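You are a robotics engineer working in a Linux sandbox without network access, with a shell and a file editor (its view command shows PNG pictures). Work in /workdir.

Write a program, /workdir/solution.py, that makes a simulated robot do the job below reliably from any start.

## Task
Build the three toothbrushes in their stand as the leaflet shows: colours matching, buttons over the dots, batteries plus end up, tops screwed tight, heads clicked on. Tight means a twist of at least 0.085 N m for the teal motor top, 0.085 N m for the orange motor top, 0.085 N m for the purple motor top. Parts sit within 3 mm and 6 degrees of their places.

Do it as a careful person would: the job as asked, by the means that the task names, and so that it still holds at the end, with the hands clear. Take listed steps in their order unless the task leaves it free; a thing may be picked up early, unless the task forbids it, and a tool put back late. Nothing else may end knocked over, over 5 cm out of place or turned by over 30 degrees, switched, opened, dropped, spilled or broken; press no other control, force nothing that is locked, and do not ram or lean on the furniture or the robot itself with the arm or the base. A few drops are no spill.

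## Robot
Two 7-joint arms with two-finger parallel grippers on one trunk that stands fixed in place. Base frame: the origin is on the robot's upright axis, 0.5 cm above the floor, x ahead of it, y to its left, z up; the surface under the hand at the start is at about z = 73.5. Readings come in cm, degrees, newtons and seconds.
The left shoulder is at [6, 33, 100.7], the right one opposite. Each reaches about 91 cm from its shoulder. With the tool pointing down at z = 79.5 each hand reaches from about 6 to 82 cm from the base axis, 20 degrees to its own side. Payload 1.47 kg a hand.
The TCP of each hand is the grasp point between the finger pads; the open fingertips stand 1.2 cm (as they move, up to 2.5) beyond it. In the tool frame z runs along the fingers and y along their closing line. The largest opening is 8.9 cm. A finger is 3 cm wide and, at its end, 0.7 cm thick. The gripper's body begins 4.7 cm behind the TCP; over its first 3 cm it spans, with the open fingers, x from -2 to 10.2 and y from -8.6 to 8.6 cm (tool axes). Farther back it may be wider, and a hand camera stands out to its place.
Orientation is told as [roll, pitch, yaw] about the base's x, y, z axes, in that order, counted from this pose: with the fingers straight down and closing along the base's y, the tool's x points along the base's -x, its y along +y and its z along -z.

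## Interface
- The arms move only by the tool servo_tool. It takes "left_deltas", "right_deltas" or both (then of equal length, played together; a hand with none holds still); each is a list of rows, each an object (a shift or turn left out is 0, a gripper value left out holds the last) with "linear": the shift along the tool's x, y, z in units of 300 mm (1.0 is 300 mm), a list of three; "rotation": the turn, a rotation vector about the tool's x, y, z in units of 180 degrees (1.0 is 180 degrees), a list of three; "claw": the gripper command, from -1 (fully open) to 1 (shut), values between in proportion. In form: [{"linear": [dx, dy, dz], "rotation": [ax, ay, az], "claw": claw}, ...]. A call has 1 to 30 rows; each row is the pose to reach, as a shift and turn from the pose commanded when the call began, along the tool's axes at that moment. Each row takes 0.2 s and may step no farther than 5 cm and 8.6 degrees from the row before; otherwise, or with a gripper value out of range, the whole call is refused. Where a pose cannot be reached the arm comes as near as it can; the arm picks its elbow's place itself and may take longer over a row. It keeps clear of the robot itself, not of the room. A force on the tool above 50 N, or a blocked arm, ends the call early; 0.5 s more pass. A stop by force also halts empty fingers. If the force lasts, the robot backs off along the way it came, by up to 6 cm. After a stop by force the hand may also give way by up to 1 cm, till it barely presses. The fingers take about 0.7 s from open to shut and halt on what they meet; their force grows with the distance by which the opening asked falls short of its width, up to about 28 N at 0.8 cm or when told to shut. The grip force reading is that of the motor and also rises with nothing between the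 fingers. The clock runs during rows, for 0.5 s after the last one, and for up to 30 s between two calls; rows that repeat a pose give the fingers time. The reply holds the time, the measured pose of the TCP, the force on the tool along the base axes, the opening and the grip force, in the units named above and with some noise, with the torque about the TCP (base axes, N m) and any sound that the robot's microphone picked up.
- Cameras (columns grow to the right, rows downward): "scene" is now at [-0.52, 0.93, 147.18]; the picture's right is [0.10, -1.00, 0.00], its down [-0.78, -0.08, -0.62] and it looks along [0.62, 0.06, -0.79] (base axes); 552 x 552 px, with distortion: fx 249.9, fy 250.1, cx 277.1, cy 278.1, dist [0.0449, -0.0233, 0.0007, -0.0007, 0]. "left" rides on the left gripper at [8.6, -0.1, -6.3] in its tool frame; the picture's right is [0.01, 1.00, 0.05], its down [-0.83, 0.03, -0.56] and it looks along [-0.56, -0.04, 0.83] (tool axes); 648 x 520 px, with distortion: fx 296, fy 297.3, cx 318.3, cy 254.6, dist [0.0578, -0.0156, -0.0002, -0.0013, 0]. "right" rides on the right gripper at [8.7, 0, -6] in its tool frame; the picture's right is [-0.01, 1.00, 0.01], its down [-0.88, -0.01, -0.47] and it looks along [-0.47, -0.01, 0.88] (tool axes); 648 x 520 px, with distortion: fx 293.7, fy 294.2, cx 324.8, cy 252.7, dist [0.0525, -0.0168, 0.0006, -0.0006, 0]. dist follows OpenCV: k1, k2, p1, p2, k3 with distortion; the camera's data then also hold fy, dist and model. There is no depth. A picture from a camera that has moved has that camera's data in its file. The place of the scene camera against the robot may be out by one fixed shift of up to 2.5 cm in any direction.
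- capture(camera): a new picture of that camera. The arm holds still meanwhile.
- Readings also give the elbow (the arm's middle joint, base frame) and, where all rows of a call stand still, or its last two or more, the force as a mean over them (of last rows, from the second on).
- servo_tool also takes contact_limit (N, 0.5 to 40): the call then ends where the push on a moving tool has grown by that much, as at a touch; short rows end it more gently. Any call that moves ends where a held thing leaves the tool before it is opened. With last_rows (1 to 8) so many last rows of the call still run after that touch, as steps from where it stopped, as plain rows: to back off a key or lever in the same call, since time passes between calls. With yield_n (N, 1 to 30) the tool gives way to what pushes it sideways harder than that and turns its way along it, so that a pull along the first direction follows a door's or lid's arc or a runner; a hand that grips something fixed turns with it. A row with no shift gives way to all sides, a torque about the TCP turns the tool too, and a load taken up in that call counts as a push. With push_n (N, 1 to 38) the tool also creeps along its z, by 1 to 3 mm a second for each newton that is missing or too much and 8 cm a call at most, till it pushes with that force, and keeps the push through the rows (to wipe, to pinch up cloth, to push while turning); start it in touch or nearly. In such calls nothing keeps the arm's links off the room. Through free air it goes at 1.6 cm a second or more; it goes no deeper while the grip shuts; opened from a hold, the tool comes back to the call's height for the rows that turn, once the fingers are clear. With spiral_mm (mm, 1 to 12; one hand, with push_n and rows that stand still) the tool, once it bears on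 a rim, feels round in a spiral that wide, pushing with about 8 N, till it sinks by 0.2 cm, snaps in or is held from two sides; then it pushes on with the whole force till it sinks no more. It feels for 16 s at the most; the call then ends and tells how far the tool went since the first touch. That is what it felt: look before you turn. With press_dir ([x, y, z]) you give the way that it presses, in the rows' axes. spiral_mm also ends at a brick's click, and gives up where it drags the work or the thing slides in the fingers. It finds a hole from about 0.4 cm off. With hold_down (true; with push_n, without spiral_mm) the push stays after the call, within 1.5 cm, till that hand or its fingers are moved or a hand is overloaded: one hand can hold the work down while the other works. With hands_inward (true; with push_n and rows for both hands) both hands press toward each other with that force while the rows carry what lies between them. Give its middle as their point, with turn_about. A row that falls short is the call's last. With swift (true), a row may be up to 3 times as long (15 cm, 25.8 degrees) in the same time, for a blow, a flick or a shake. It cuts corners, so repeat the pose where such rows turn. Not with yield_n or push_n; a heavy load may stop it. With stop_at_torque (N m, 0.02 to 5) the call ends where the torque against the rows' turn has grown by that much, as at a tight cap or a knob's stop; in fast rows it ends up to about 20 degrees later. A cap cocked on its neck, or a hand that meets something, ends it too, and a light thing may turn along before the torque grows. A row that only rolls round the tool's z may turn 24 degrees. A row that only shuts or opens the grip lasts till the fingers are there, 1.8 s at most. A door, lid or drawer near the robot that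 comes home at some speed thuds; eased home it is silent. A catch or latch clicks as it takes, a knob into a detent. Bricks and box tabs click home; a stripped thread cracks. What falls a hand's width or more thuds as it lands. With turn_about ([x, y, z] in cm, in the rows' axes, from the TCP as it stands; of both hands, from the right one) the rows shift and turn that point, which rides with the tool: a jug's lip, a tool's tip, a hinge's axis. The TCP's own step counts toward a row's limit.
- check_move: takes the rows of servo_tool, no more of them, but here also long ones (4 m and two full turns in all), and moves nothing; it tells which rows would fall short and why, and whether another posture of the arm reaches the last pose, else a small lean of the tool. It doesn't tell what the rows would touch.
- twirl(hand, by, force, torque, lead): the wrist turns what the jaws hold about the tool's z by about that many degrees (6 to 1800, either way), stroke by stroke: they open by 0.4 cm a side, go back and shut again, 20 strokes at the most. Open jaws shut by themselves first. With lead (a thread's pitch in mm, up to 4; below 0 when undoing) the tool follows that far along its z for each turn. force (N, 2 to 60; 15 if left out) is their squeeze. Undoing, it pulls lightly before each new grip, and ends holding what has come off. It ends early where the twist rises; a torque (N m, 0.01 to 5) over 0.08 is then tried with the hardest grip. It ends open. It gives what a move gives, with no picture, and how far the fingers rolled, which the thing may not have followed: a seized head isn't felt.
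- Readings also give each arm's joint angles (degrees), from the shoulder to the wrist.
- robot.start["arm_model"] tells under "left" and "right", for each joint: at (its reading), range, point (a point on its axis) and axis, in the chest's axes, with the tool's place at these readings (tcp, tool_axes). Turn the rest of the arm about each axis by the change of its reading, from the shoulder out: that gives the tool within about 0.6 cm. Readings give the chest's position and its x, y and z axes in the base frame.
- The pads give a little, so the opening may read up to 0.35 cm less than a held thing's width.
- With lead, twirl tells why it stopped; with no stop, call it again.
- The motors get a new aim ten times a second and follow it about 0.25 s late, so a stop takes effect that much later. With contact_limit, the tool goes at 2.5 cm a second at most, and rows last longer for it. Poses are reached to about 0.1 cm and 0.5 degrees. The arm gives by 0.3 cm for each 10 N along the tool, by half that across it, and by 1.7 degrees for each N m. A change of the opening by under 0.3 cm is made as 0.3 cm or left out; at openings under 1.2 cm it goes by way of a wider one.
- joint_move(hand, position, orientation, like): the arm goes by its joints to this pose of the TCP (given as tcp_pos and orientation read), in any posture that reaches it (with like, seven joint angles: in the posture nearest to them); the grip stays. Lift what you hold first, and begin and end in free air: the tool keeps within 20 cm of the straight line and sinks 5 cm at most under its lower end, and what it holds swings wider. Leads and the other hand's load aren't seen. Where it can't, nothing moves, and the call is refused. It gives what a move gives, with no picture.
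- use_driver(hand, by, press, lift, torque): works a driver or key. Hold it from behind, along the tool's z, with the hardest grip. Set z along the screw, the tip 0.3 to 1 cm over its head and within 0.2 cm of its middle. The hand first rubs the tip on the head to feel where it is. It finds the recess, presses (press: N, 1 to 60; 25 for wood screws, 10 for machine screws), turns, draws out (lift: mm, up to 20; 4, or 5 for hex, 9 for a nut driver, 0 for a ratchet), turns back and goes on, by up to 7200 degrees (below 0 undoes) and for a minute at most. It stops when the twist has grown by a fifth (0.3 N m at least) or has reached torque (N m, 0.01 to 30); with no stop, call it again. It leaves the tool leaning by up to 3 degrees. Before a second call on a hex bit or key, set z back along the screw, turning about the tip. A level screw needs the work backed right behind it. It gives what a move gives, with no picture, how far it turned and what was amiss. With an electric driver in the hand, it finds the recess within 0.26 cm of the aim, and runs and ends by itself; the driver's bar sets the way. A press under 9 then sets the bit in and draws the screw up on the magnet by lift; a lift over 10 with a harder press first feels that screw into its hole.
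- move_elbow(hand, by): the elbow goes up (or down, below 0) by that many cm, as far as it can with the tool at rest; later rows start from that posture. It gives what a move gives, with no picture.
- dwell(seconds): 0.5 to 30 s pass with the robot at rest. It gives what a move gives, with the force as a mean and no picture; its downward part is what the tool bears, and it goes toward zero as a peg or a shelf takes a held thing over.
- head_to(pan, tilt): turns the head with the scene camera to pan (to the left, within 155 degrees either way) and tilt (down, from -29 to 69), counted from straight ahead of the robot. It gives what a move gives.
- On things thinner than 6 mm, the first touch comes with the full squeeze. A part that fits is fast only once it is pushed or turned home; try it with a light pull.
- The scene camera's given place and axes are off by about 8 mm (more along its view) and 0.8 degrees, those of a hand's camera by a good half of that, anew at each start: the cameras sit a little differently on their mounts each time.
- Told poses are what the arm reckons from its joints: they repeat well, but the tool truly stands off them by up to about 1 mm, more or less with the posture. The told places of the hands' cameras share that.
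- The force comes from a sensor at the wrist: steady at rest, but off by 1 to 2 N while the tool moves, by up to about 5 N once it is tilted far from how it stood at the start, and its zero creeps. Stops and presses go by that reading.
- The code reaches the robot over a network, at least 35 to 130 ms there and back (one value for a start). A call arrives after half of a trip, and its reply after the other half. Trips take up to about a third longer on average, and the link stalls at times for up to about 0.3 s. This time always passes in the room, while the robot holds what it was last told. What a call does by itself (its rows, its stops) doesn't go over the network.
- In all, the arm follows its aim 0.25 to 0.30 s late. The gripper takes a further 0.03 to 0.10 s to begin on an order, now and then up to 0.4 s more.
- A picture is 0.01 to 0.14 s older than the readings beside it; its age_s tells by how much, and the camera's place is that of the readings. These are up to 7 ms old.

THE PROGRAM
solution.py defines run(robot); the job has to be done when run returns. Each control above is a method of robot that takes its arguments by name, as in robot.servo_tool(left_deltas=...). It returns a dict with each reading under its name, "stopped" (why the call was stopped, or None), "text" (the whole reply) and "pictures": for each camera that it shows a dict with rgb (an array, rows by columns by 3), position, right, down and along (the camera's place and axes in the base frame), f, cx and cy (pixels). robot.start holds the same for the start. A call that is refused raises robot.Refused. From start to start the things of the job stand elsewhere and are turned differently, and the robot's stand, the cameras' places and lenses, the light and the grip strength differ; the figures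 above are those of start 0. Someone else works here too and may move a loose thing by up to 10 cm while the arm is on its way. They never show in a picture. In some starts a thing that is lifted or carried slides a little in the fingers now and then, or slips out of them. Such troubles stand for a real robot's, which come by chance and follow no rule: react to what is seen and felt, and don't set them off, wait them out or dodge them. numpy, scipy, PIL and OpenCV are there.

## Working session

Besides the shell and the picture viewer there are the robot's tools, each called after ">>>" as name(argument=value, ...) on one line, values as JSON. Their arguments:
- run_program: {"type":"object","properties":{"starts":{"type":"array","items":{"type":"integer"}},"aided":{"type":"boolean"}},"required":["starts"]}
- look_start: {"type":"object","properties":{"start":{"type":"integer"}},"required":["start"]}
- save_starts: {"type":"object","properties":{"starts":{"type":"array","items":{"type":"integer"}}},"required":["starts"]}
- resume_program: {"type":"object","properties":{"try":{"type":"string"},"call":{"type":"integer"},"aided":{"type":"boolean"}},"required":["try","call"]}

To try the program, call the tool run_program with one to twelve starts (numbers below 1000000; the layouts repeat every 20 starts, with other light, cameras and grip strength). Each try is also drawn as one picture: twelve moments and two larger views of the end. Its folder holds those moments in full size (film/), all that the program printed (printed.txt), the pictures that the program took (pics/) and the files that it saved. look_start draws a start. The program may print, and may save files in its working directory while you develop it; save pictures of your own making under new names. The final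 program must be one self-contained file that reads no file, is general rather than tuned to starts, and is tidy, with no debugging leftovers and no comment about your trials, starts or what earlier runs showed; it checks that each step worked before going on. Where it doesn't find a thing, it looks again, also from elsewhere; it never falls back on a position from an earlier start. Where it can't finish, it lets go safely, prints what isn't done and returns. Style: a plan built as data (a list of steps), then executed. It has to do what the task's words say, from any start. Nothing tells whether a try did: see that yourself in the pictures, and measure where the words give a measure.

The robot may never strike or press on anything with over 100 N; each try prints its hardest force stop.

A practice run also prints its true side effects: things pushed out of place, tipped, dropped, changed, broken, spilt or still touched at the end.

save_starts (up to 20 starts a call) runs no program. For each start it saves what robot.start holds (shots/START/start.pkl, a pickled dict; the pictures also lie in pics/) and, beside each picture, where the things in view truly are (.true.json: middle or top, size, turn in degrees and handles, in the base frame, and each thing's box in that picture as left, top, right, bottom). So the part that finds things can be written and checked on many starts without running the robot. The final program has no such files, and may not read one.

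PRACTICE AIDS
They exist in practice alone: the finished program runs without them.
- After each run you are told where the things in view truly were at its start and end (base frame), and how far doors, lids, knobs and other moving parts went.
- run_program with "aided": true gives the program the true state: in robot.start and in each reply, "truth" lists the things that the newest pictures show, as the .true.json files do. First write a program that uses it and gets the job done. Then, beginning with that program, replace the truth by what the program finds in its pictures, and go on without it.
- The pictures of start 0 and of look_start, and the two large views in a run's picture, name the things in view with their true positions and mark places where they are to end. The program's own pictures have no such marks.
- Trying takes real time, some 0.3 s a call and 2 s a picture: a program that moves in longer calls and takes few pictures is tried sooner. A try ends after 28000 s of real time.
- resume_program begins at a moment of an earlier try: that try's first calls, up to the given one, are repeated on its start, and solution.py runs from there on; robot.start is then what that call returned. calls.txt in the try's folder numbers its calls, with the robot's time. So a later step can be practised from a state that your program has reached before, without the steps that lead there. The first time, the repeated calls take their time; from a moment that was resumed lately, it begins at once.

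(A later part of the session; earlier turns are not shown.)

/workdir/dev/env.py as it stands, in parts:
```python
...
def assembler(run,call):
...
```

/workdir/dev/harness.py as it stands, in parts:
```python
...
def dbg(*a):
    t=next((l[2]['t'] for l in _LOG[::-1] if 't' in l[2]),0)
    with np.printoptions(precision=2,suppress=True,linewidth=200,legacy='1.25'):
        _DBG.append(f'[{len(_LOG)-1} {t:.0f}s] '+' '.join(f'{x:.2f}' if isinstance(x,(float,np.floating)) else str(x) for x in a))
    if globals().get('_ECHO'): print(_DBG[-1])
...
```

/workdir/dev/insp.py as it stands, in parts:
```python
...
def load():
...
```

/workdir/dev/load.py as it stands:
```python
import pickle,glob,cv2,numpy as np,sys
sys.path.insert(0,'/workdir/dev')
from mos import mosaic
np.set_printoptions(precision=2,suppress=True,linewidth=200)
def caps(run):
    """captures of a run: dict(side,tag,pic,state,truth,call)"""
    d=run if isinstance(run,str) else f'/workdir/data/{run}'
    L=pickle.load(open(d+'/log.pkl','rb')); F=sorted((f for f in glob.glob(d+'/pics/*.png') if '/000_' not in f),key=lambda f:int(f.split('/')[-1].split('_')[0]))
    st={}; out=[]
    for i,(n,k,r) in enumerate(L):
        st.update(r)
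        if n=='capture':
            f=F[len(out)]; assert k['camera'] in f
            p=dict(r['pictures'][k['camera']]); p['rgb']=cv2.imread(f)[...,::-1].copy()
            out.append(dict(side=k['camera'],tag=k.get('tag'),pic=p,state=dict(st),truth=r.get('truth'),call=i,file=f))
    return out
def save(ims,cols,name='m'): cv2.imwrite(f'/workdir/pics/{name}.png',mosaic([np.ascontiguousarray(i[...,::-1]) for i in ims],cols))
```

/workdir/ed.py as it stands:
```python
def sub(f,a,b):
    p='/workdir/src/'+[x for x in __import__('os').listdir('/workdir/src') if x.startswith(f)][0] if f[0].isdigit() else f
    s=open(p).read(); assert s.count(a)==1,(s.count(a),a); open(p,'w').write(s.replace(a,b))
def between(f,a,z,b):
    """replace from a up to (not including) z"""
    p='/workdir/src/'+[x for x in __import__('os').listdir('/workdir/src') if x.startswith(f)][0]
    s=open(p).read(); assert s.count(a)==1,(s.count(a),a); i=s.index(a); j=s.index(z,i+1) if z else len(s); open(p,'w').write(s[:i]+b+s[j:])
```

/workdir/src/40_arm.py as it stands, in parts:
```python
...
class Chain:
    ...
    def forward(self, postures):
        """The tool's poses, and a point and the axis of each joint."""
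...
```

```bash
cd /workdir && cat src/60_work.py; cat dev/harness.py
```

```text
# ------------------------------------------------------------------- the work

SNUG, TIGHT = 0.06, 0.15  # N m; the second is safely over the twist that is asked for
WIND_UP = 27.5  # how far a handle turns in its socket under that twist
THREAD = (240, 1200)  # a top has to get tight between these angles
# How far over its seat a part may be when it is let go, and when it has settled.
RELEASE = {"handle": 0.3, "battery": 0.9, "top": 0.55, "head": 1.15}
SETTLED = {"handle": 0.25, "battery": 0.3, "top": 0.55, "head": 1.1}
PROBES = [np.eye(4), *(shift(*turn(z=angle)[:3, 0] * 0.2) for angle in (0, 180, 60, 240, 120, 300))]
NEAR_SEAT = np.array([0.3, 0.3, 0.4, 0.5, 0.5, 10])  # the slack of a mounted part

# Where each hand looks from: distance and angle from its shoulder, and its lean.
SURVEY = [(36, 15, 10), (50, 12, 45), (50, -15, 45), (50, -40, 45), (38, -48, 10), (36, -15, 10)]
# How each hand looks at the stand: its yaw, roll and pitch, and its distance.
ORBIT = [(55, 15, 20, 13), (105, -15, -8, 12), (155, 0, 28, 19),
         (205, 18, -8, 12), (255, -15, 20, 13), (305, 0, -12, 18)]


class Assembler:
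    """The steps of the job. Each checks its result and raises a Setback if that is amiss."""

    def __init__(self, robot):
        self.world, link = World(), Link(robot)
        self.arms = [Arm(link, side, self.world) for side in ("left", "right")]
        self.planner = Planner(self.world, self.arms)
        self.overview = []  # the views of the newest survey
        self.rounds = 0  # counts surveys and orbits, so that each looks from other places

    # Looking

    def bring(self, arm, tool, posture=None, gap=None):
        """Take a hand to a pose, with the other one out of its way."""
        for other in self.arms:
            if other is not arm:
                other.park()
        if gap is not None and not arm.held and arm.gap > gap + 0.3:
            arm.set_gap(gap)
        arm.travel(tool, posture)
        if gap is not None and not arm.held and arm.gap < gap - 0.3:
            arm.set_gap(gap)

    def sweep(self):
        """Views of the whole table."""
        views, aside = [], 6 * ((self.rounds + 1) % 3 - 1)
        self.rounds += 1
        for arm, (distance, angle, lean) in product(self.arms, SURVEY):
            centre = shift(*arm.chain.shoulder[:2], self.world.table + 24.5)
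            self.bring(arm, centre @ turn(z=angle * arm.outward + aside) @ shift(distance)
                       @ turn(z=180) @ turn(y=lean) @ DOWN, gap=0)
            views.append(arm.look())
        return views

    def look_at(self, point, azimuths):
        """Close views of a point from these sides, as far as the hands get there."""
        views = []
        for azimuth in azimuths:
            stance = self.planner.vantage(point, azimuth)
            if stance:
                self.bring(*stance, gap=LOOKING_GAP)
                views.append(stance[0].look())
        if not views:
            raise Setback("no camera gets near enough")
        return views

    def look_at_front(self, point):
        return self.look_at(point, heading(-self.world.stand[:, 1]) + np.array([-30, 30]))

    def survey(self):
        self.overview = self.sweep()
        if not self.world.find_stand(self.overview):
            raise Setback("the stand is not to be seen")
        self.world.find_leaflet(self.overview)

    def calibrate(self):
        def options(arm):
            for lean, aside, back in product(range(0, 51, 10), (0, -25, 25), (0, 4, 8)):
                tool = (shift(*middle) @ turn(z=arm.bearing(middle)) @ turn(y=-lean)
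                        @ turn(z=yaw + aside) @ turn(roll, pitch) @ shift(z=distance + back) @ DOWN)
                yield tool, (lean + abs(aside) + 3 * back) / 15

        views, middle = [], apply(self.world.stand, [0, -1, PLATE])
        for arm, (yaw, roll, pitch, distance) in product(self.arms[::-1], ORBIT):
            stance = self.planner.stance([arm], options, gap=0, headroom=10)
            if stance:
                self.bring(*stance, gap=0)
                views.append(arm.look())
        before = self.world.stand
        self.world.find_stand(views)
        unmoved = norm((self.world.stand - before)[:3, 3]) < 1.5
        if not unmoved:
            self.overview = self.sweep()
        agreeing = self.world.calibrate(views + self.overview)
        dbg('calibrated', unmoved, [sum(v.arm is a for v in agreeing & set(views)) for a in self.arms], len(views), self.world.scale, versus_stand(self.world.stand, self.world))  #D
        if min(sum(view.arm is arm for view in agreeing & set(views)) for arm in self.arms) < 4:
            raise Setback("the views of the stand do not agree")

    def find_things(self):
        self.world.find_things(self.overview)
        missing = [str(part) for part in self.world.parts.values() if part.pose is None]
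        if missing:
            self.overview = self.sweep()
            raise Setback(f"not to be seen: {', '.join(missing)}")

    def locate_stand(self):
        world = self.world
        views = self.look_at_front(world.stand[:3, 3])
        if world.confirm_stand(views):
            return
        if not (world.find_stand(views) or world.find_stand(self.sweep())):
            raise Setback("the stand is not to be seen")
        if not world.confirm_stand(self.look_at_front(world.stand[:3, 3])):
            raise Setback("the stand is not where it seemed to be")

    def locate(self, part):
        """Find out exactly how a loose part rests; false if it is nowhere on the table."""
        world = self.world
        for _ in range(3):
            if part.pose is None and not world.search(part, self.sweep()):
                break
            middle = world.middle(part)
            sides = [60, 180, 300] if part.kind == "handle" else [120, 240]
            nearest = min(self.arms, key=lambda arm: arm.distance(middle))
            views = self.look_at(middle, nearest.bearing(middle) + np.array(sides))
            if world.confirm(part, views, world.slack(part, 0.5)):
                if part.has_front and part.standing:
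                    world.find_front(part, views)
                return True
            world.search(part, views)
        return False

    def inspect(self, part):
        """Look at a part on its brush; gives its pose as seen from its seat, or None."""
        world = self.world
        views = self.look_at_front(world.middle(part))
        if not world.confirm_stand(views):
            raise Setback("the stand has moved")
        if not world.confirm(part, views, NEAR_SEAT):
            return None
        if part.has_front:
            world.find_front(part, views)
        dbg('inspect', part, (inv(world.seat(part)) @ part.pose)[:3, 3], rotvec(inv(world.seat(part)) @ part.pose))  #D
        off = inv(world.seat(part)) @ part.pose
        if norm(off[:2, 3]) < 0.6:
            part.pose = world.seat(part) @ shift(z=off[2, 3]) @ turn(z=rotvec(off)[2])
        return off

    def is_seated(self, part):
        """Find a part, on the table or on its brush; true if it sits there as it should."""
        if not part.mounted:
            if self.locate(part):
                return False
            part.pose, part.mounted = self.world.seat(part), True
        off = self.inspect(part)
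        if off is None:
            part.pose, part.mounted = None, False
            raise Setback(f"the {part} is not to be seen")
        return off[2, 3] < SETTLED[part.kind] and (not part.has_front or abs(rotvec(off)[2]) < 20)

    # Carrying

    def close_on(self, part, grip):
        """Lower the open fingers round a part and shut them."""
        arm, tool = grip.arm, grip.pose @ grip.grasp
        if arm.slide(tool, step=0.5, contact_limit=6):
            arm.failed.append(tool)
            raise Setback(f"the fingers met something at the {part}")
        arm.set_gap(0)
        dbg('gap', part, arm.gap, grip.width, arm.read('grip_force'), arm.read('wrist_force'))  #D
        if abs(arm.gap - grip.width) > 0.6:
            raise Setback(f"the fingers missed the {part}")

    def release(self, arm):
        arm.set_gap(arm.gap + OPENING)
        arm.held = None
        arm.rise(LIFT - 1)

    def pick(self, part, grip):
        world, arm = self.world, grip.arm
        self.bring(arm, grip.hover, grip.posture, grip.width + OPENING)
        if not world.still_there(part, arm.look()):
            raise Setback(f"the {part} has moved")
        self.close_on(part, grip)
        arm.held, arm.hold, arm.hold_view, arm.hold_gap = part, inv(grip.grasp), arm.look(), arm.gap
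        part.pose, part.mounted = None, False
        dbg('gripped', versus(part, arm.pose @ arm.hold, world))  #D
        arm.rise(grip.lift)
        if not arm.still_holds:
            raise Setback(f"the {part} slipped out of the fingers")

    def check_hold(self, arm):
        """See whether the held part is still there, and how far it has slid; gives the view."""
        view = arm.look()
        if not arm.still_holds:
            raise Setback(f"the {arm.held} slipped out of the fingers")
        move = slippage(placed(self.world.pieces(arm.held), arm.hold), arm.hold_view, view)
        dbg('hold' if np.allclose(move, np.eye(4)) else 'SLID', arm.held, np.array(slippage.dbg), (move @ arm.hold - arm.hold)[:3, 3], rotvec(move)[1], 'before', versus(arm.held, arm.pose @ arm.hold, self.world), 'after', versus(arm.held, arm.pose @ move @ arm.hold, self.world))  #D
        arm.hold, arm.hold_view = move @ arm.hold, view
        return view

    def lower(self, arm, goal, mouth, depth):
        """Lower the held part till it bears on something; gives the tool's pose for its goal."""
        tool = goal @ inv(arm.hold)
        arm.slide(shift(z=mouth + 0.7) @ tool, step=0.5, contact_limit=6)
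        arm.slide(shift(z=depth) @ tool, step=0.15, contact_limit=4)
        dbg('lowered', arm.held, (arm.pose - tool)[:3, 3], arm.read('wrist_force'), versus(arm.held, arm.pose @ arm.hold, self.world))  #D
        return tool

    def set_down(self, part, grip):
        """Carry the held part to a spot on the table and let go of it there."""
        arm = grip.arm
        self.bring(arm, grip.hover, grip.posture)
        self.check_hold(arm)
        if arm.over(self.lower(arm, grip.pose, 0.5, -0.6)) > 1.2:
            arm.failed.append(arm.pose)
            raise Setback(f"something lies where the {part} was to be set down")
        part.pose = grip.pose
        self.release(arm)

    def set_on(self, part, grip):
        """Carry the held part to its seat, feel for the way in, and let go of it there."""
        world, arm, carrier = self.world, grip.arm, self.world.carrier(part)
        self.bring(arm, grip.hover, grip.posture)
        view, clicks = self.check_hold(arm), arm.link.clicks
        load = apply(arm.pose @ arm.hold, world.scale * HULLS[part.kind])
        if not (world.still_there(carrier, view, load) if carrier
                else world.confirm_stand([view], load)):
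            raise Setback(f"the seat of the {part} has moved")
        goal, allowed = frame(grip.pose[:3, :3], world.seat(part)[:3, 3]), RELEASE[part.kind]
        for probe in PROBES:
            tool = self.lower(arm, probe @ goal, world.measures(part).sunk, allowed - 0.5)
            if arm.over(tool) > allowed and arm.still_holds:
                arm.nudge()
                dbg('NUDGE', part, (arm.pose - tool)[:3, 3], arm.read('wrist_force'))  #D
            if arm.over(tool) <= allowed and arm.still_holds:
                break
            arm.rise(0.7)
            self.check_hold(arm)
        else:
            arm.failed.append(tool)
            raise Setback(f"the {part} did not go down to its seat")
        part.pose, part.mounted = goal, True
        if part.kind == "head":
            arm.press(36, depth=arm.over(tool) + 0.5)
            part.clicked = arm.link.clicks > clicks
            dbg('pressed', part, part.clicked, (arm.pose - tool)[:3, 3], arm.read('wrist_force'), versus(part, goal, world), yaws(part.colour))  #D
        self.release(arm)

    def mount(self, part):
        for _ in range(5):
            if self.is_seated(part):
                return
            blocker = self.planner.blocker(part)
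            load = blocker if blocker and self.locate(blocker) else part
            grip, seated = self.planner.route(load, aside=load is not part)
            self.pick(load, grip.before)
            (self.set_on if seated else self.set_down)(load, grip)
        raise Setback(f"the {part} is not seated")

    # Screwing and clicking

    def approach(self, part, grip):
        """Bring a hand over the uppermost part of a brush."""
        self.bring(grip.arm, grip.hover, grip.posture, grip.width + OPENING)
        if not self.world.still_there(part, grip.arm.look()):
            raise Setback(f"the {part} has moved")

    def tighten(self, top):
        """Screw a top down stroke by stroke, then turn the whole brush back to face the front."""
        grip, sweep = self.planner.stroke(top)
        dbg('stroke', grip.arm.side, grip.lean, sweep, grip.cost)  #D
        arm, foot = grip.arm, apply(self.world.socket(top.colour), [0, 0, 1])
        self.approach(top, grip)
        idle, twist, turned = arm.twist(foot), 0, 0
        self.close_on(top, grip)
        while twist < TIGHT:
            if top.screwed > THREAD[1]:
                raise Setback(f"the {top} does not get tight")
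            if turned > sweep - 3:
                arm.set_gap(arm.gap + 1)
                turned -= arm.swing(foot, turned, 8)
                idle = arm.twist(foot)
                arm.set_gap(0)
            angle = arm.swing(foot, turned - sweep, 5, stop_at_torque=SNUG) if twist < 0.04 else 0
            angle += arm.swing(foot, -2.5 if twist < 0.1 else -1.5, 1.25)
            turned, top.screwed, twist = turned - angle, top.screwed - angle, arm.twist(foot) - idle
            dbg('turn', turned, twist, arm.read('wrist_force'), yaws(top.colour))  #D
        if top.screwed < THREAD[0]:
            top.screwed -= arm.swing(foot, turned, 5)
            raise Setback(f"the {top} binds too early")
        unwound = arm.swing(foot, WIND_UP, 1, stop_at_torque=twist + SNUG)
        dbg('back', unwound, twist, top.screwed, yaws(top.colour))  #D
        top.pose = self.world.seat(top)
        self.release(arm)
        if unwound < WIND_UP - 3:
            raise Setback("the handle jammed in its socket, which may have loosened the top")

    def square(self, handle, tolerance=2.0):
        """Turn a brush in its socket till its button is over the dot, within about this angle."""
        uppermost = self.world.brush(handle.colour)[-1]
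        for leeway in range(4):
            off = self.inspect(handle)
            if off is None or not handle.facing_known or abs(rotvec(off)[2]) > 30:
                raise Setback(f"the button of the {handle} is not to be seen")
            if abs(rotvec(off)[2]) < tolerance + leeway / 2:
                return
            grip, = cheapest(self.planner.on_brush(uppermost), 1)
            self.approach(uppermost, grip)
            self.close_on(uppermost, grip)
            grip.arm.swing(grip.pose[:3, 3], -rotvec(off)[2], 1, stop_at_torque=SNUG)
            uppermost.pose = uppermost.pose @ turn(z=-rotvec(off)[2])
            dbg('squared', yaws(handle.colour))  #D
            self.release(grip.arm)
        raise Setback(f"the button of the {handle} is not over its dot")

    def click(self, head):
        """Press on a head with the fingertips, unless it clicked as it was set on."""
        if head.clicked:
            return
        grip, = cheapest(self.planner.on_brush(head), 1)
        self.approach(head, grip)
        arm, tip = grip.arm, apply(head.pose, [0, 0, self.world.measures(head).length])
        tool = frame(grip.hover[:3, :3], tip) @ shift(z=-TIP)
        arm.slide(shift(z=1.5) @ tool)
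        arm.set_gap(0)
        arm.slide(shift(z=-1) @ tool, step=0.15, contact_limit=4)
        head.clicked = arm.press(43, depth=1.5)
        dbg('fingertips', head.clicked, (arm.pose - tool)[:3, 3], arm.read('wrist_force'))  #D
        arm.rise(3)
        off = self.inspect(head)
        if off is None or off[2, 3] > (0.35 if head.clicked else 0.12):
            raise Setback(f"the {head} did not click")

    # After a setback

    def free_hands(self):
        """Take the hands away from the work, and set down what they carry."""
        for arm in self.arms:
            if not arm.still_holds:
                arm.held = None
                arm.set_gap(arm.gap + OPENING * (arm.read("grip_force") > 10))
            arm.rise(np.clip(20 - arm.height(arm.pose), 0, LIFT - 1))
        if self.world.extent is not None:
            self.locate_stand()
        for arm in self.arms:
            if arm.held:
                self.set_down(arm.held, self.planner.way_out(arm))

    def withdraw(self):
        for arm in self.arms:
            arm.park()


# ===== development harness (not part of the final file)
import pickle as _pickle, time as _time
_LOG=[]
class _Proxy:
    def __init__(s,r): s._r=r; s.start=r.start; s.Refused=r.Refused; _LOG.append(('start',{},_strip(r.start)))
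    def __getattr__(s,n):
        def f(**k):
            try: rep=getattr(s._r,n)(**k)
            except s.Refused as e:
                dbg('REFUSED',n,e,k.get('like') and np.array(k['like'])); raise
            _LOG.append((n,k,_strip(rep)))
            if rep.get('heard') and rep['heard']!='snap': dbg('HEARD',rep['heard'])
            if rep.get('stopped') and 'as much as was asked' not in rep['stopped']: dbg('STOP',n,rep['stopped'])
            return rep
        return f
def _strip(r):
    d={k:v for k,v in r.items() if k not in('pictures','text')}
    d['pictures']={c:{a:b for a,b in p.items() if a!='rgb'} for c,p in r.get('pictures',{}).items()}
    return d
_DBG=[]
def dbg(*a):
    t=next((l[2]['t'] for l in _LOG[::-1] if 't' in l[2]),0)
    with np.printoptions(precision=2,suppress=True,linewidth=200,legacy='1.25'):
        _DBG.append(f'[{len(_LOG)-1} {t:.0f}s] '+' '.join(f'{x:.2f}' if isinstance(x,(float,np.floating)) else str(x) for x in a))
    if globals().get('_ECHO'): print(_DBG[-1])
_run=run
def run(robot):
    t=_time.time()
    try: _run(_Proxy(robot))
    except Exception as e:
        import traceback; dbg('CRASH',traceback.format_exc(-3)); print('CRASH',repr(e)[:100])
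    finally:
        if not globals().get('_ECHO'):
            dbg('real s',_time.time()-t,'cpu',_time.process_time())
            _pickle.dump(_LOG,open('log.pkl','wb')); open('dbg.txt','w').write('\n'.join(_DBG)+'\n')
def _truth(name,near=None):
    for n,k,r in _LOG[::-1]:
        c=[t for t in r.get('truth') or [] if t['name']==name]
        if c: return min(c,key=lambda t:norm(near-t['centre'])) if near is not None else c[0]
        if n=='capture': return None
_N={'handle':'{} toothbrush handle','battery':'toothbrush battery','top':'{} motor top','head':'{} brush head'}
def versus(part,pose,w):
    mid=apply(pose,w.scale*np.array({'handle':[0,0,3.7],'battery':[0,0,2.5],'top':[0,0,2.75],'head':[0,-.25,3.43]}[part.kind]))
    t=_truth(_N[part.kind].format(part.colour),mid)
    if not t: return ''
    return f"ERR{np.round(mid-t['centre'],2)}"+(f" yaw {wrap(heading(pose[:,0])-t['yaw']):.1f}" if part.has_front else '')+f" tilt {np.degrees(np.arccos(min(1,pose[2,2]))):.1f}/{t.get('tilt')}"
def versus_stand(pose,w):
    t=_truth('toothbrush stand')
    if not t: return ''
    return f"ERR{np.round(apply(pose,w.scale*np.array([0,-.4,1.8]))-t['centre'],2)} yaw {wrap(heading(pose[:,0])-t['yaw']):.1f} scale {t['size'][0]/23:.3f}"
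def yaws(c):
    return [(t['yaw'],t['centre'][2],t.get('tilt')) for t in (_truth(n) for n in(f'{c} motor top',f'{c} toothbrush handle','toothbrush stand')) if t]
_CK={}
def checkpoint(a,step):
    dbg('==',step.words,'cpu',round(_time.process_time()))
    d=dict(a.world.__dict__); d['parts']={k:dict(p.__dict__) for k,p in a.world.parts.items()}; d.pop('dbg2',0)
    _CK[len(_LOG)-1]=_pickle.dumps((step.words,d,[x.mount for x in a.arms])); _pickle.dump(_CK,open('ck.pkl','wb'))
    open('dbg.txt','w').write('\n'.join(_DBG)+'\n')
def resumed(a):
    if not globals().get('_RESUME'): return None
    words,d,m=_pickle.loads(bytes.fromhex(_RESUME)); P=d.pop('parts'); a.world.__dict__.update(d)
    for k,p in a.world.parts.items(): p.__dict__.update(P[k])
    for x,mm in zip(a.arms,m): x.mount=mm
    plan=assembly_plan(a.world); i=[s.words for s in plan].index(words)
    return plan[i:i+_STEPS]
def _chaos():
    S={}
    def rng(a):
        if 'r' not in S:
            seed=int(abs(_LOG[0][2]['left_tcp_pos'][0])*100+_LOG[0][2]['pictures']['left']['f']*10); S['r']=np.random.default_rng(seed); S['on']=S['r'].random()<_CHAOS
        return S['r']
    def jolt(a,part,p):
        r=rng(a); w=a.world
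        if not S['on'] or r.random()>p: return
        d=turn(z=r.uniform(0,360))[:3,0]*r.uniform(2,10); ang=r.uniform(-15,15)
        if part is None: w.move_stand(shift(*d)@turned_about(w.stand[:3,3],ang,w.stand))
        elif part.pose is not None and not part.mounted: part.pose=shift(*d)@turned_about(part.pose[:3,3],ang,part.pose)
        else: return
        dbg('CHAOS',part or 'stand',d,ang)
    loc=Assembler.locate
    def locate(a,part):
        jolt(a,part,.1); ok=loc(a,part); jolt(a,part,.1); jolt(a,None,.12*(part.kind in('handle','battery'))); return ok
    Assembler.locate=locate
    ins=Assembler.inspect
    def inspect(a,part):
        jolt(a,None,.03); return ins(a,part)
    Assembler.inspect=inspect
```

```bash
cd /workdir && sed -n 300,340p src/35_world.py; sed -n 1,75p src/40_arm.py; cat dev/ed.py; cat dev/env.py; ls runs | tail -20; df -h . | tail -1
```

```text
        return [view.without([*hiding, *nearer(view)]) for view in views]

    def still_there(self, part, view, *hiding):
        pieces, (view,) = self.pieces(part), self.clear_views(part, [view], *hiding)
        hidden = len(visible_edges(view, placed(pieces, part.pose))[0]) < 25
        dbg('there', part, hidden, support(pieces, part.pose, [view], 4), versus(part, part.pose, self))  #D
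        return hidden or support(pieces, part.pose, [view], 4) > STILL_THERE

    def confirm(self, part, views, slack):
        """Refine a part's pose; false if the views do not show it thereabouts."""
        pieces, views = self.pieces(part), self.clear_views(part, views)
        pose = fit(pieces, part.pose, views, slack)
        dbg('confirm', part, len(views), support(pieces, pose, views), 'moved', (pose - part.pose)[:3, 3], rotvec(pose @ inv(part.pose)), versus(part, pose, self))  #D
        if support(pieces, pose, views) < (FOUND_MOUNTED if part.mounted else FOUND):
            return False
        part.pose = pose
        return True

    def find_front(self, part, views):
        """Turn a standing part's pose till its button or bristles are where the views show them."""
        def shows_front(pose):
            return part.kind == "head" or any(self.shows_button(part, pose, view) for view in views)

        pieces, views = self.pieces(part), self.clear_views(part, views)
        pose = max(spun(part.pose, 15),
                   key=lambda pose: support(pieces, pose, views, 4) + shows_front(pose))
        for reaches in ((6, 6, 4), (4, 4, 3)):
            pose = fit(pieces, pose, views, self.slack(part, 0.3), reaches)
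        part.pose, part.facing_known = pose, shows_front(pose)
        dbg('front', part, part.facing_known, versus(part, part.pose, self))  #D

    def shows_button(self, handle, pose, view):
        spots = apply(pose, self.scale * grid([0], [-1.27], (5.25, 4.2, 6.2)))
        button, *paint = sample(view.signals[handle.colour], view.project(spots))
        in_sight = view.shows(spots).all() and apply(inv(pose), view.place)[1] < -3
        return in_sight and button < min(paint) - 0.08


# ---------------------------------------------------------------------- arms

MAX_GAP = 8.88
TIP = 2.5  # how far the nearly shut fingertips stand beyond the TCP
PAD = 1.55  # half the width of a finger pad
LENS, SIGHT = np.array([8.8, 0, -6.1]), np.array([-0.5, 0, 0.866])  # of the camera, roughly
SENSOR = (0, 0, -16)  # where the force is measured
HEADROOM = 8.8  # over the table, clear of all loose parts
TRAVEL_MARGIN = 1.2
GIVE = 0.03  # of the arm, for each newton


class Link:
    """The robot's controls, with its newest readings."""

    def __init__(self, robot):
        self.robot = robot
        self.state = dict(robot.start)
        self.clicks = 0  # how many the microphone has picked up

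    def __call__(self, control, **arguments):
        try:
            reply = getattr(self.robot, control)(**arguments)
        except self.robot.Refused as refusal:
            raise Setback(f"{control} was refused: {refusal}") from None
        self.state.update(reply)
        self.clicks += any(sound in str(reply.get("heard")) for sound in ("snap", "click"))
        return reply


class Chain:
    """Kinematics of one arm, for many postures at once."""

    def __init__(self, model, chest):
        self.zero = np.array(model["at"])
        self.low, self.high = (np.array(model["range"]) + [7, -7]).T
        self.low[3] = 38  # short of the stretched elbow, where the arm would lock
        self.points = apply(chest, model["point"])
        self.axes = np.array(model["axis"]) @ chest[:3, :3].T
        self.tool = chest @ frame(np.transpose(model["tool_axes"]), model["tcp"])
        self.shoulder = self.points[0]

    def forward(self, postures):
        """The tool's poses, and a point and the axis of each joint."""
        rotation, origin = np.tile(np.eye(3), (len(postures), 1, 1)), 0
        points, axes = [], []
        for point, axis, angles in zip(self.points, self.axes, np.radians(postures - self.zero).T):
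            points.append(rotation @ point + origin)
            axes.append(rotation @ axis)
            rotation = rotation @ Rotation.from_rotvec(np.outer(angles, axis)).as_matrix()
            origin = points[-1] - rotation @ point
        moved = np.tile(np.eye(4), (len(postures), 1, 1))
        moved[:, :3, :3], moved[:, :3, 3] = rotation, origin
        return moved @ self.tool, np.stack(points, 1), np.stack(axes, 1)

    def follow(self, postures, goals, tidy_steps=0):
        """The postures that lead from these to the goals, and which of them get there.

        During the tidy steps the elbow is also drawn to its highest place.
        """
        postures, goals = np.array(postures, float), np.array(goals)
        for step in range(tidy_steps + 12):
            tools, points, axes = self.forward(postures)
            twist = Rotation.from_matrix(goals[:, :3, :3] @ tools[:, :3, :3].mT).as_rotvec()
            error = np.hstack([goals[:, :3, 3] - tools[:, :3, 3], 30 * twist])
            jacobian = np.dstack([np.cross(axes, tools[:, None, :3, 3] - points), 30 * axes]).mT
            pull = np.radians(postures) * [0, 0, -0.6, 0, -0.08, 0, 0] * (step < tidy_steps)
            rest = error[..., None] - jacobian @ pull[..., None]
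            damped = jacobian @ jacobian.mT + 0.3 * np.eye(6)
            change = np.degrees(pull + (jacobian.mT @ np.linalg.solve(damped, rest))[..., 0])
            postures += change / np.maximum(1, abs(change).max(1, keepdims=True) / 25)
            if step < tidy_steps:
                postures[:, 6] = wrap(postures[:, 6])
from load import *
import glob as _g
for _f in sorted(_g.glob('/workdir/src/[0-8]*.py')): exec(compile(open(_f).read(),_f,'exec'))
def dbg(*a):
    if ECHO: print(*a)
ECHO=[]
def versus(*a): return ""
versus_stand=versus
class FakeArm:
    def __init__(s,side): s.side=side; s.mount=np.eye(4); s.zoom=1.; s.table=None
def views(run):
    arms={h:FakeArm(h) for h in('left','right')}; V=[]
    for c in caps(run):
        a=arms[c['side']]; st=c['state']
        a.pose=frame(Rotation.from_euler('xyz',st[a.side+'_orientation'],degrees=True).as_matrix(),st[a.side+'_tcp_pos'])@DOWN; a.gap=st[a.side+'_finger_gap']
        v=View(c['pic'],a); v.tag=c['tag']; v.truth=c['truth']; v.call=c['call']; V.append(v)
    return arms,V
def things(V):
    T={}
    for v in V:
        for t in v.truth or []: T[t['name'],tuple(t['centre']) if t['name']=='toothbrush battery' else 0]=t
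    return list(T.values())
def thing(V,name): return [t for t in things(V) if t['name']==name][-1]
def tpose(t): return shift(*t['centre'][:2],t['foot_top_z'][0])@turn(z=t['yaw'])
import warnings; warnings.filterwarnings('ignore')
def calibrated(s):
    arms,V=views(s); st=[]
    for side,a in arms.items():
        C=[v for v in V if v.arm is a and not(s==7 and v.tag=='survey')]; t=thing(C,'toothbrush stand'); sc=t['size'][0]/23
        D0={c:np.array([i*7.5,-2.4,1.6]) for c,i in zip(COLOURS,(-1,0,1))}
        O=[(v,D0[c],v.project(m)) for v,c,m in round_marks(C,t['foot_top_z'][0]+1.6,.05) if norm(m-apply(tpose(t),sc*D0[c]))<2.2]
        def f(x):
            a.mount=shift(*x[:3])@turn(*x[3:6]); P=tpose(t)@shift(*x[6:9])@turn(z=x[9])
            return np.r_[np.concatenate([v.project(apply(P,(sc+x[10]/100)*d))-uv for v,d,uv in O]),x[:6]/[.5,.5,1.4,.5,.5,.5]]
        r=least_squares(f,np.zeros(11),loss='cauchy',f_scale=1); f(r.x); a.cal=r.x; a.rms=np.median(abs(r.fun)); a.table=t['foot_top_z'][0]+r.x[8]; st.append(sc+r.x[10]/100)
    return arms,V,np.mean(st+[sc,sc])
def shape(kind,colour,sc,S=None): return [(colour if f=='paint' else f,sc*p) for f,p in (S or SHAPES)[kind]]
def truepart(t,sc,table):
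    kind=t['name'].split()[-1]; colour=t['name'].split()[0] if kind!='battery' else 'green'
    if kind=='top': P=shift(*t['centre'])@turn(z=t['yaw'])@turn(y=t['tilt'])@shift(z=-2.7*sc)
    else: P=shift(*t['centre'][:2],table+(1.2*sc if kind=='head' else 0))@turn(z=t['yaw'])@shift(y=.2*(kind=='head'))
    return kind,colour,P
def overlay(v,pieces,P,size=330,margin=14,found=True):
    W=placed(pieces,P); px=v.project(np.vstack([p for _,p in W])); lo=px.min(0)-margin; hi=px.max(0)+margin; k=size/(hi-lo).max(); o=(lo+hi)/2-size/k/2
    im=cv2.warpAffine(v.rgb,np.array([[k,0,-o[0]*k],[0,k,-o[1]*k]]),(size,size),flags=cv2.INTER_CUBIC)
    p,n,sig=visible_edges(v,W)
    for q,sg in zip((v.project(p)-o)*k,sig): cv2.circle(im,tuple(np.int32(q*16)),14,(255,255,0) if sg in PAINTS else (255,0,0),-1,cv2.LINE_AA,4)
    return im
def closesets(V):
    G={}
    for v in V:
        if isinstance(v.tag,tuple): G.setdefault((v.tag[0],tuple(v.tag[1])),[]).append(v)
    return [([t for t in things(V) if t['name']==n and tuple(t['centre'])==c][0],vs) for (n,c),vs in G.items()]
def world(s):
    arms,V=views(s); d,m=pickle.load(open(f'/tmp/w{s}.pkl','rb')); w=World(); w.found=d.pop('parts'); w.__dict__.update(d)
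    for h in arms: arms[h].mount=m[h]
    return w,arms,V
def runworld(run,call):
    """world at the checkpoint at or before call, and the run's views"""
    d=_g.glob(f'/workdir/runs/{run}*')[0]; arms,V=views(d); ck=pickle.load(open(d+'/ck.pkl','rb'))
    words,dd,m=pickle.loads(ck[max(k for k in ck if k<=call)]); w=World(); P=dd.pop('parts'); w.__dict__.update(dd)
    for k,p in w.parts.items(): p.__dict__.update(P[k])
    arms['left'].mount,arms['right'].mount=m
    return w,{v.call:v for v in V}
def calls(run,a,b):
    L=pickle.load(open(_g.glob(f'/workdir/runs/{run}*')[0]+'/log.pkl','rb'))
    for i in range(a,b+1):
        n,k,r=L[i]; h='left' if 'left' in str(k) else 'right' if 'right' in str(k) else h
        rows=k.get(h+'_deltas'); print(i,n,(len(rows),np.array(rows[-1].get('linear',[0]))*30,np.array(rows[-1].get('rotation',[0]))*180) if rows else '',{x:y for x,y in k.items() if x in('contact_limit','push_n','spiral_mm')},[r.get(h+'_'+x) for x in('tcp_pos','orientation','wrist_force')],r.get('t'),(r.get('stopped') or r.get('refused') or '')[:200],r.get('heard') or '')
def assembler(run,call):
    d=_g.glob(f'/workdir/runs/{run}*')[0]; L=pickle.load(open(d+'/log.pkl','rb')); st={}
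    for e in L[:call+1]: st.update(e[2])
    class R: Refused=Exception; start=st
    A=Assembler(R); ck=pickle.load(open(d+'/ck.pkl','rb')); w=A.world
    words,dd,m=pickle.loads(ck[max(k for k in ck if k<=call)]); P=dd.pop('parts'); w.__dict__.update(dd)
    for k,p in w.parts.items(): p.__dict__.update(P[k])
    for a,x in zip(A.arms,m): a.mount=x
    return A,w,L
023_start2
023_start3
023_start4
023_start5
023_start6
023_start8
023_start9
024_start0
025_start104
025_start105
025_start106
025_start107
025_start110
025_start112
025_start113
025_start115
025_start116
025_start117
025_start118
025_start119
/dev/vda        252G  4.3G   77G   6% /cat: dev/ed.py: No such file or directory
```

```bash
cd /workdir && grep -n "SETBACK\|SLID\|CRASH" runs/025_start118/dbg.txt | cut -c1-260; ./dg 025_start106 0 2000 200 | grep -n "REFUSED\|SETBACK" | head -30
```

```text
42:[172 270s] SETBACK the arm stopped (right hand): the held thing left the tool; the commanded pose is now the measured one
108:[459 712s] SETBACK the teal brush's top slipped out of the fingers
112:[518 779s] SETBACK the teal brush's top is not to be seen
116:[575 845s] SETBACK the teal brush's top is not to be seen
120:[632 908s] SETBACK the teal brush's top is not to be seen
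89:[335 550s] REFUSED servo_tool the rows must be a list of 1 to 30 entries None
90:[335 550s] SETBACK servo_tool was refused: the rows must be a list of 1 to 30 entries
94:[362 594s] REFUSED servo_tool the rows must be a list of 1 to 30 entries None
95:[362 594s] SETBACK servo_tool was refused: the rows must be a list of 1 to 30 entries
111:[448 710s] REFUSED joint_move it found no way there; nothing moved [  19.28   51.39    3.46   76.33   44.03  125.1  -144.15]
133:[560 889s] REFUSED joint_move it found no way there; nothing moved [ 86.36  50.12  -5.03  79.77 -55.99 113.53 137.48]
134:[561 892s] REFUSED joint_move it found no way there; nothing moved [ 86.36  50.12  -5.03  79.77 -55.99 113.53 137.48]
135:[562 894s] REFUSED joint_move it found no way there; nothing moved [ 86.36  50.12  -5.03  79.77 -55.99 113.53 137.48]
136:[563 895s] REFUSED joint_move it found no way there; nothing moved [ 86.36  50.12  -5.03  79.77 -55.99 113.53 137.48]
137:[563 895s] REFUSED joint_move it found no way there; nothing moved [ 81.18  47.91  -5.12  81.49 -52.95 110.47 126.04]
138:[563 895s] SETBACK joint_move was refused: it found no way there; nothing moved
146:[602 952s] REFUSED joint_move it found no way there; nothing moved [ 90.38  34.09  -4.08 114.86 -74.87  90.61 149.28]
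147:[602 952s] REFUSED joint_move it found no way there; nothing moved [ 90.64  28.85  -4.19 116.03 -75.23  91.91 145.34]
148:[602 952s] REFUSED joint_move it found no way there; nothing moved [ 90.77  26.22  -4.24 116.61 -75.42  92.55 143.37]
149:[602 952s] REFUSED joint_move it found no way there; nothing moved [ 90.84  24.91  -4.27 116.91 -75.51  92.88 142.38]
150:[603 953s] REFUSED joint_move it found no way there; nothing moved [ 90.84  24.91  -4.27 116.91 -75.51  92.88 142.38]
151:[603 953s] SETBACK joint_move was refused: it found no way there; nothing moved
152:[606 956s] REFUSED joint_move it found no way there; nothing moved [ 66.    12.29  -2.05 117.02 -37.9   76.64  95.59]
```

```bash
cd /workdir && cat ed.py; ./py - <<'E'
import pickle,glob,numpy as np,re
ok=[];bad=[]
for d in sorted(glob.glob('/workdir/runs/02[2-5]_*')):
    try: L=pickle.load(open(d+'/log.pkl','rb'))
    except Exception as e: continue
    ax={h:L[0][2]['arm_model'][h]['axis'][0] for h in('left','right')}
    for n,k,r in L:
        if n=='joint_move':
            q=r[k['hand']+'_joint angles']; ok.append((k['hand']=='left',*q,*r[k['hand']+'_elbow']))
    for l in open(d+'/dbg.txt'):
        if 'REFUSED joint' in l: bad.append((d[-12:],l.strip()[-70:]))
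print(ax)
ok=np.array(ok); np.set_printoptions(precision=0,suppress=True,linewidth=200)
for s in(0,1):
    o=ok[ok[:,0]==s]; print(s,len(o),np.percentile(o[:,1],[0,.1,1,5,50,95,99,99.9,100]))
    i=np.argsort(o[:,1]); print(o[i[:4]]); print(o[i[-8:]])
for b in bad: print(b)
E
```

```text
def sub(f,a,b):
    p='/workdir/src/'+[x for x in __import__('os').listdir('/workdir/src') if x.startswith(f)][0] if f[0].isdigit() else f
    s=open(p).read(); assert s.count(a)==1,(s.count(a),a); open(p,'w').write(s.replace(a,b))
def between(f,a,z,b):
    """replace from a up to (not including) z"""
    p='/workdir/src/'+[x for x in __import__('os').listdir('/workdir/src') if x.startswith(f)][0]
    s=open(p).read(); assert s.count(a)==1,(s.count(a),a); i=s.index(a); j=s.index(z,i+1) if z else len(s); open(p,'w').write(s[:i]+b+s[j:])Traceback (most recent call last):
  File "<stdin>", line 9, in <module>
KeyError: 'left_joint angles'
```

```bash
cd /workdir && ./py - <<'E'
import pickle,glob,numpy as np,re
ok=[];bad=[]
for d in sorted(glob.glob('/workdir/runs/02[2-5]_*')):
    try: L=pickle.load(open(d+'/log.pkl','rb'))
    except Exception as e: continue
    ax={h:L[0][2]['arm_model'][h]['axis'][0] for h in('left','right')}
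    for n,k,r in L:
        if n=='joint_move' and 't' in r:
            q=r[k['hand']+'_joint angles']; ok.append((k['hand']=='left',*q,*r[k['hand']+'_elbow']))
    for l in open(d+'/dbg.txt'):
        if 'REFUSED joint' in l: bad.append((d[-12:],l.strip()[-70:]))
print(ax)
ok=np.array(ok); np.set_printoptions(precision=0,suppress=True,linewidth=200)
for s in(0,1):
    o=ok[ok[:,0]==s]; print(s,len(o),np.percentile(o[:,1],[0,.1,1,5,50,95,99,99.9,100]))
    i=np.argsort(o[:,1]); print(o[i[:6]]); print(o[i[-8:]])
for b in bad: print(b)
E
```

```text
{'left': [0.0, 0.0, -1.0], 'right': [0.0, 0.0, 1.0]}
0 3879 [-60. -49. -30. -28.  26.  57.  70.  89. 102.]
[[   0.  -60.    6.   15.  148.  -57.  -15. -119.   11.  -40.  129.]
 [   0.  -58.    4.   18.  123. -151.  -22.  -18.   11.  -38.  130.]
 [   0.  -53.    6.   12.  138.  -94.  -20.  -78.   12.  -39.  129.]
 [   0.  -51.    8.    9.  144.  -70.  -19. -103.   12.  -40.  129.]
 [   0.  -49.    5.    8.  130. -121.  -22.  -50.   12.  -38.  129.]
 [   0.  -48.    9.    6.  151.  -40.  -19. -134.   13.  -40.  129.]]
[[  0.  87.   3.   4. 154. -77.  79. -23.   6. -26. 130.]
 [  0.  87.   3.   4. 154. -77.  79. -24.   6. -26. 130.]
 [  0.  88. -13.   3. 155. -74.  83. -38.   6. -34. 130.]
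 [  0.  88. -13.   3. 155. -74.  83. -38.   6. -34. 130.]
 [  0.  91.  24.  -4. 117. -76.  93. 142.   6. -16. 125.]
 [  0.  91.  24.  -4. 117. -76.  93. 141.   6. -16. 126.]
 [  0. 101. -29.  -3. 170. 124. -48. -50.   8. -43. 129.]
 [  0. 102. -30.  -3. 170. 124. -49. -50.   8. -43. 129.]]
1 2520 [-31. -30. -30. -30.  26.  56.  65.  72.  74.]
[[  1. -31. -30.   1. 137.   1.  74.  -0.  -3.  28. 129.]
 [  1. -31. -31.   1. 137.   0.  74.  -0.  -3.  28. 129.]
 [  1. -30. -31.   0. 137.   0.  74.   0.  -3.  28. 128.]
 [  1. -30. -31.   0. 137.   0.  74.  -0.  -3.  28. 129.]
 [  1. -30. -31.   0. 137.   0.  74.   0.  -3.  28. 129.]
 [  1. -30. -30.   0. 137.   0.  74.   0.  -3.  28. 129.]]
[[  1.  70.  42.  -1.  79. -34.  70. -64.  14.  11. 119.]
 [  1.  71. -24.   6. 153. -68.  73. -54.   3.  40. 130.]
 [  1.  71.   5.  -1. 160.  32. -42. -10.   9.  26. 129.]
 [  1.  72.  -6.   4. 155. -76.  68. -34.   6.  31. 130.]
 [  1.  72.  62.  -2.  43.   1.  76. -26.  15.   6. 110.]
 [  1.  73.  32.  -1.  89. -20.  75.  96.  12.  14. 123.]
 [  1.  73.  33.  -2.  87. -20.  75.  96.  12.  13. 122.]
 [  1.  74. -18.   3. 155. -71.  72. -46.   5.  37. 130.]]
('s/023_start0', 'here; nothing moved [ 22.6   12.96  -1.41 135.21  35.22 -11.06  47.89]')
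('s/023_start1', 'here; nothing moved [ 26.31  37.38   2.65 111.97 -48.75 -40.44  23.74]')
('s/023_start2', 'here; nothing moved [ 76.48  50.44  12.57  87.2  104.7  -68.53 -47.94]')
('s/023_start3', 'here; nothing moved [  7.74  -4.82   0.82 155.17 -51.96  -6.42 -35.43]')
('s/023_start6', 'here; nothing moved [ 86.39  49.88  -5.02  80.21 -56.12 113.27 137.58]')
('s/023_start6', 'here; nothing moved [ 87.58  27.3   -3.22 117.43 -71.59  82.82 144.83]')
('s/023_start6', 'here; nothing moved [ 83.33  32.96  -3.87  84.39 -47.91 105.73 131.04]')
('025_start104', 'here; nothing moved [ 19.93  -4.96  -1.72 152.99  54.46  -7.36  36.53]')
('025_start104', 'here; nothing moved [ 56.8   17.22   0.52 150.52  66.85 -59.73 -12.52]')
('025_start105', 'othing moved [  31.82  -14.95    2.82  151.68 -109.94   19.47   25.19]')
('025_start106', 'othing moved [  19.28   51.39    3.46   76.33   44.03  125.1  -144.15]')
('025_start106', 'here; nothing moved [ 86.36  50.12  -5.03  79.77 -55.99 113.53 137.48]')
('025_start106', 'here; nothing moved [ 86.36  50.12  -5.03  79.77 -55.99 113.53 137.48]')
('025_start106', 'here; nothing moved [ 86.36  50.12  -5.03  79.77 -55.99 113.53 137.48]')
('025_start106', 'here; nothing moved [ 86.36  50.12  -5.03  79.77 -55.99 113.53 137.48]')
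('025_start106', 'here; nothing moved [ 81.18  47.91  -5.12  81.49 -52.95 110.47 126.04]')
('025_start106', 'here; nothing moved [ 90.38  34.09  -4.08 114.86 -74.87  90.61 149.28]')
('025_start106', 'here; nothing moved [ 90.64  28.85  -4.19 116.03 -75.23  91.91 145.34]')
('025_start106', 'here; nothing moved [ 90.77  26.22  -4.24 116.61 -75.42  92.55 143.37]')
('025_start106', 'here; nothing moved [ 90.84  24.91  -4.27 116.91 -75.51  92.88 142.38]')
('025_start106', 'here; nothing moved [ 90.84  24.91  -4.27 116.91 -75.51  92.88 142.38]')
('025_start106', 'here; nothing moved [ 66.    12.29  -2.05 117.02 -37.9   76.64  95.59]')
('025_start107', 'o way there; nothing moved [24.23 28.59  0.65 76.78 10.38 85.32 43.8 ]')
('025_start112', 'here; nothing moved [ -0.98   8.3    0.07 142.77 -71.58 -51.67  30.43]')
('025_start112', 'here; nothing moved [ -0.98   8.3    0.07 142.77 -71.58 -51.67  30.43]')
('025_start113', 'here; nothing moved [ 62.58   7.91  -1.04 140.71  66.84 -47.6  -31.84]')
('025_start113', 'here; nothing moved [ 64.03  12.81  -1.3  145.86  43.63 -48.15 -15.85]')
('025_start113', 'here; nothing moved [ 64.03  12.81  -1.3  145.86  43.63 -48.15 -15.85]')
('025_start117', 'here; nothing moved [ 21.36  25.62   0.37 136.27 -57.66 -53.97  16.73]')
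('025_start117', 'here; nothing moved [ 77.81  13.99  -0.25 144.38  63.4  -53.29 -21.31]')
('025_start118', 'here; nothing moved [ 73.41   7.37   4.8  161.64  83.35 -63.82 -12.17]')
('025_start119', 'here; nothing moved [ 53.99  49.85  -7.52  82.78 -77.04  88.3  132.13]')
```

```bash
cd /workdir && ./py - <<'E'
from env import *
import glob,re
A,w,L=assembler('025_start106',10); ch={a.side:a.chain for a in A.arms}
np.set_printoptions(precision=0,suppress=True,linewidth=200)
W=[]
for d in sorted(glob.glob('/workdir/runs/02[3-5]_*')):
    try: L=pickle.load(open(d+'/log.pkl','rb'))
    except Exception as e: continue
    for i,(n,k,r) in enumerate(L):
        if n=='joint_move' and 't' in r:
            q=np.array(r[k['hand']+'_joint angles']); T,P,_=ch[k['hand']].forward(q[None]); W.append((P[0,5,0],d[-12:],i,k['hand'],P[0,5],T[0,:3,3],norm(P[0,5]-T[0,:3,3]),L[i+1][0] if i+1<len(L) else ''))
W.sort(key=lambda x:x[0])
for x in W[:25]: print(*x[1:])
print([sum(x[0]<t for x in W) for t in(12,15,18,20,25)],len(W))
for q in([86.36,50.12,-5.03,79.77,-55.99,113.53,137.48],[81.18,47.91,-5.12,81.49,-52.95,110.47,126.04],[90.38,34.09,-4.08,114.86,-74.87,90.61,149.28],[76.48,50.44,12.57,87.2,104.7,-68.53,-47.94]):
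    print(ch['right'].forward(np.array([q]))[1][0,5])
E
```

```text
s/023_start5 48 right [  3. -15. 107.] [ 23. -16.  90.] 25.826752857330337 dwell
025_start105 48 right [  3. -15. 107.] [ 23. -16.  90.] 25.826747674954948 dwell
s/023_start5 543 right [  5.  -8. 112.] [ 28.  -5. 100.] 25.826642993013987 joint_move
025_start105 609 right [  5.  -7. 108.] [28. -5. 96.] 25.826466981263653 joint_move
025_start105 617 right [  5.  -7. 108.] [28. -5. 96.] 25.82647299680131 joint_move
s/023_start5 535 right [  5.  -7. 108.] [28. -5. 96.] 25.82646698126367 joint_move
025_start105 610 right [  6.  -6. 101.] [28. -5. 88.] 25.826228271280222 dwell
s/023_start5 536 right [  6.  -6. 101.] [28. -5. 88.] 25.826238827201077 dwell
025_start106 602 right [  8.  11. 104.] [33.  9. 96.] 25.82989386981558 joint_move
025_start106 603 right [  8.  11. 104.] [33.  9. 95.] 25.829899947161064 servo_tool
025_start118 304 right [ 11. -12.  93.] [ 36. -12.  90.] 25.826122649134007 joint_move
025_start118 297 right [ 11. -13.  89.] [ 36. -12.  86.] 25.8261707116754 dwell
025_start118 296 right [ 11. -10.  97.] [ 36. -12.  93.] 25.826143480209595 joint_move
025_start106 654 left [ 11.   9. 114.] [32.  8. 99.] 25.824860305787176 joint_move
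025_start106 646 left [ 11.   9. 111.] [32.  8. 95.] 25.824951069379896 joint_move
025_start105 51 right [ 12. -10. 110.] [22.  8. 94.] 25.826211753609186 joint_move
s/023_start5 51 right [ 12. -10. 110.] [22.  8. 94.] 25.826236439794165 joint_move
025_start106 647 left [ 12.   7. 105.] [32.  8. 89.] 25.82507434584625 dwell
025_start117 564 right [13. -2. 99.] [37.  7. 95.] 25.826208612226488 joint_move
025_start117 572 right [13. -2. 98.] [37.  7. 94.] 25.826189060193318 joint_move
025_start118 295 right [ 13.  -6. 101.] [33.  5. 88.] 25.826203497197124 joint_move
025_start117 565 right [13. -3. 92.] [37.  7. 88.] 25.826127332389234 dwell
s/023_start2 300 left [14. 10. 98.] [32. -6. 90.] 25.825209435687213 joint_move
s/023_start2 308 left [15. 11. 92.] [32. -6. 85.] 25.82522240383574 joint_move
s/023_start5 47 right [ 15. -16. 108.] [32. -5. 93.] 25.82613824601148 joint_move
[np.int64(17), np.int64(26), np.int64(34), np.int64(56), np.int64(258)] 5638
[ 13.  24. 100.]
[ 18.  22. 101.]
[ 9. 12. 97.]
[10. 22. 96.]
```

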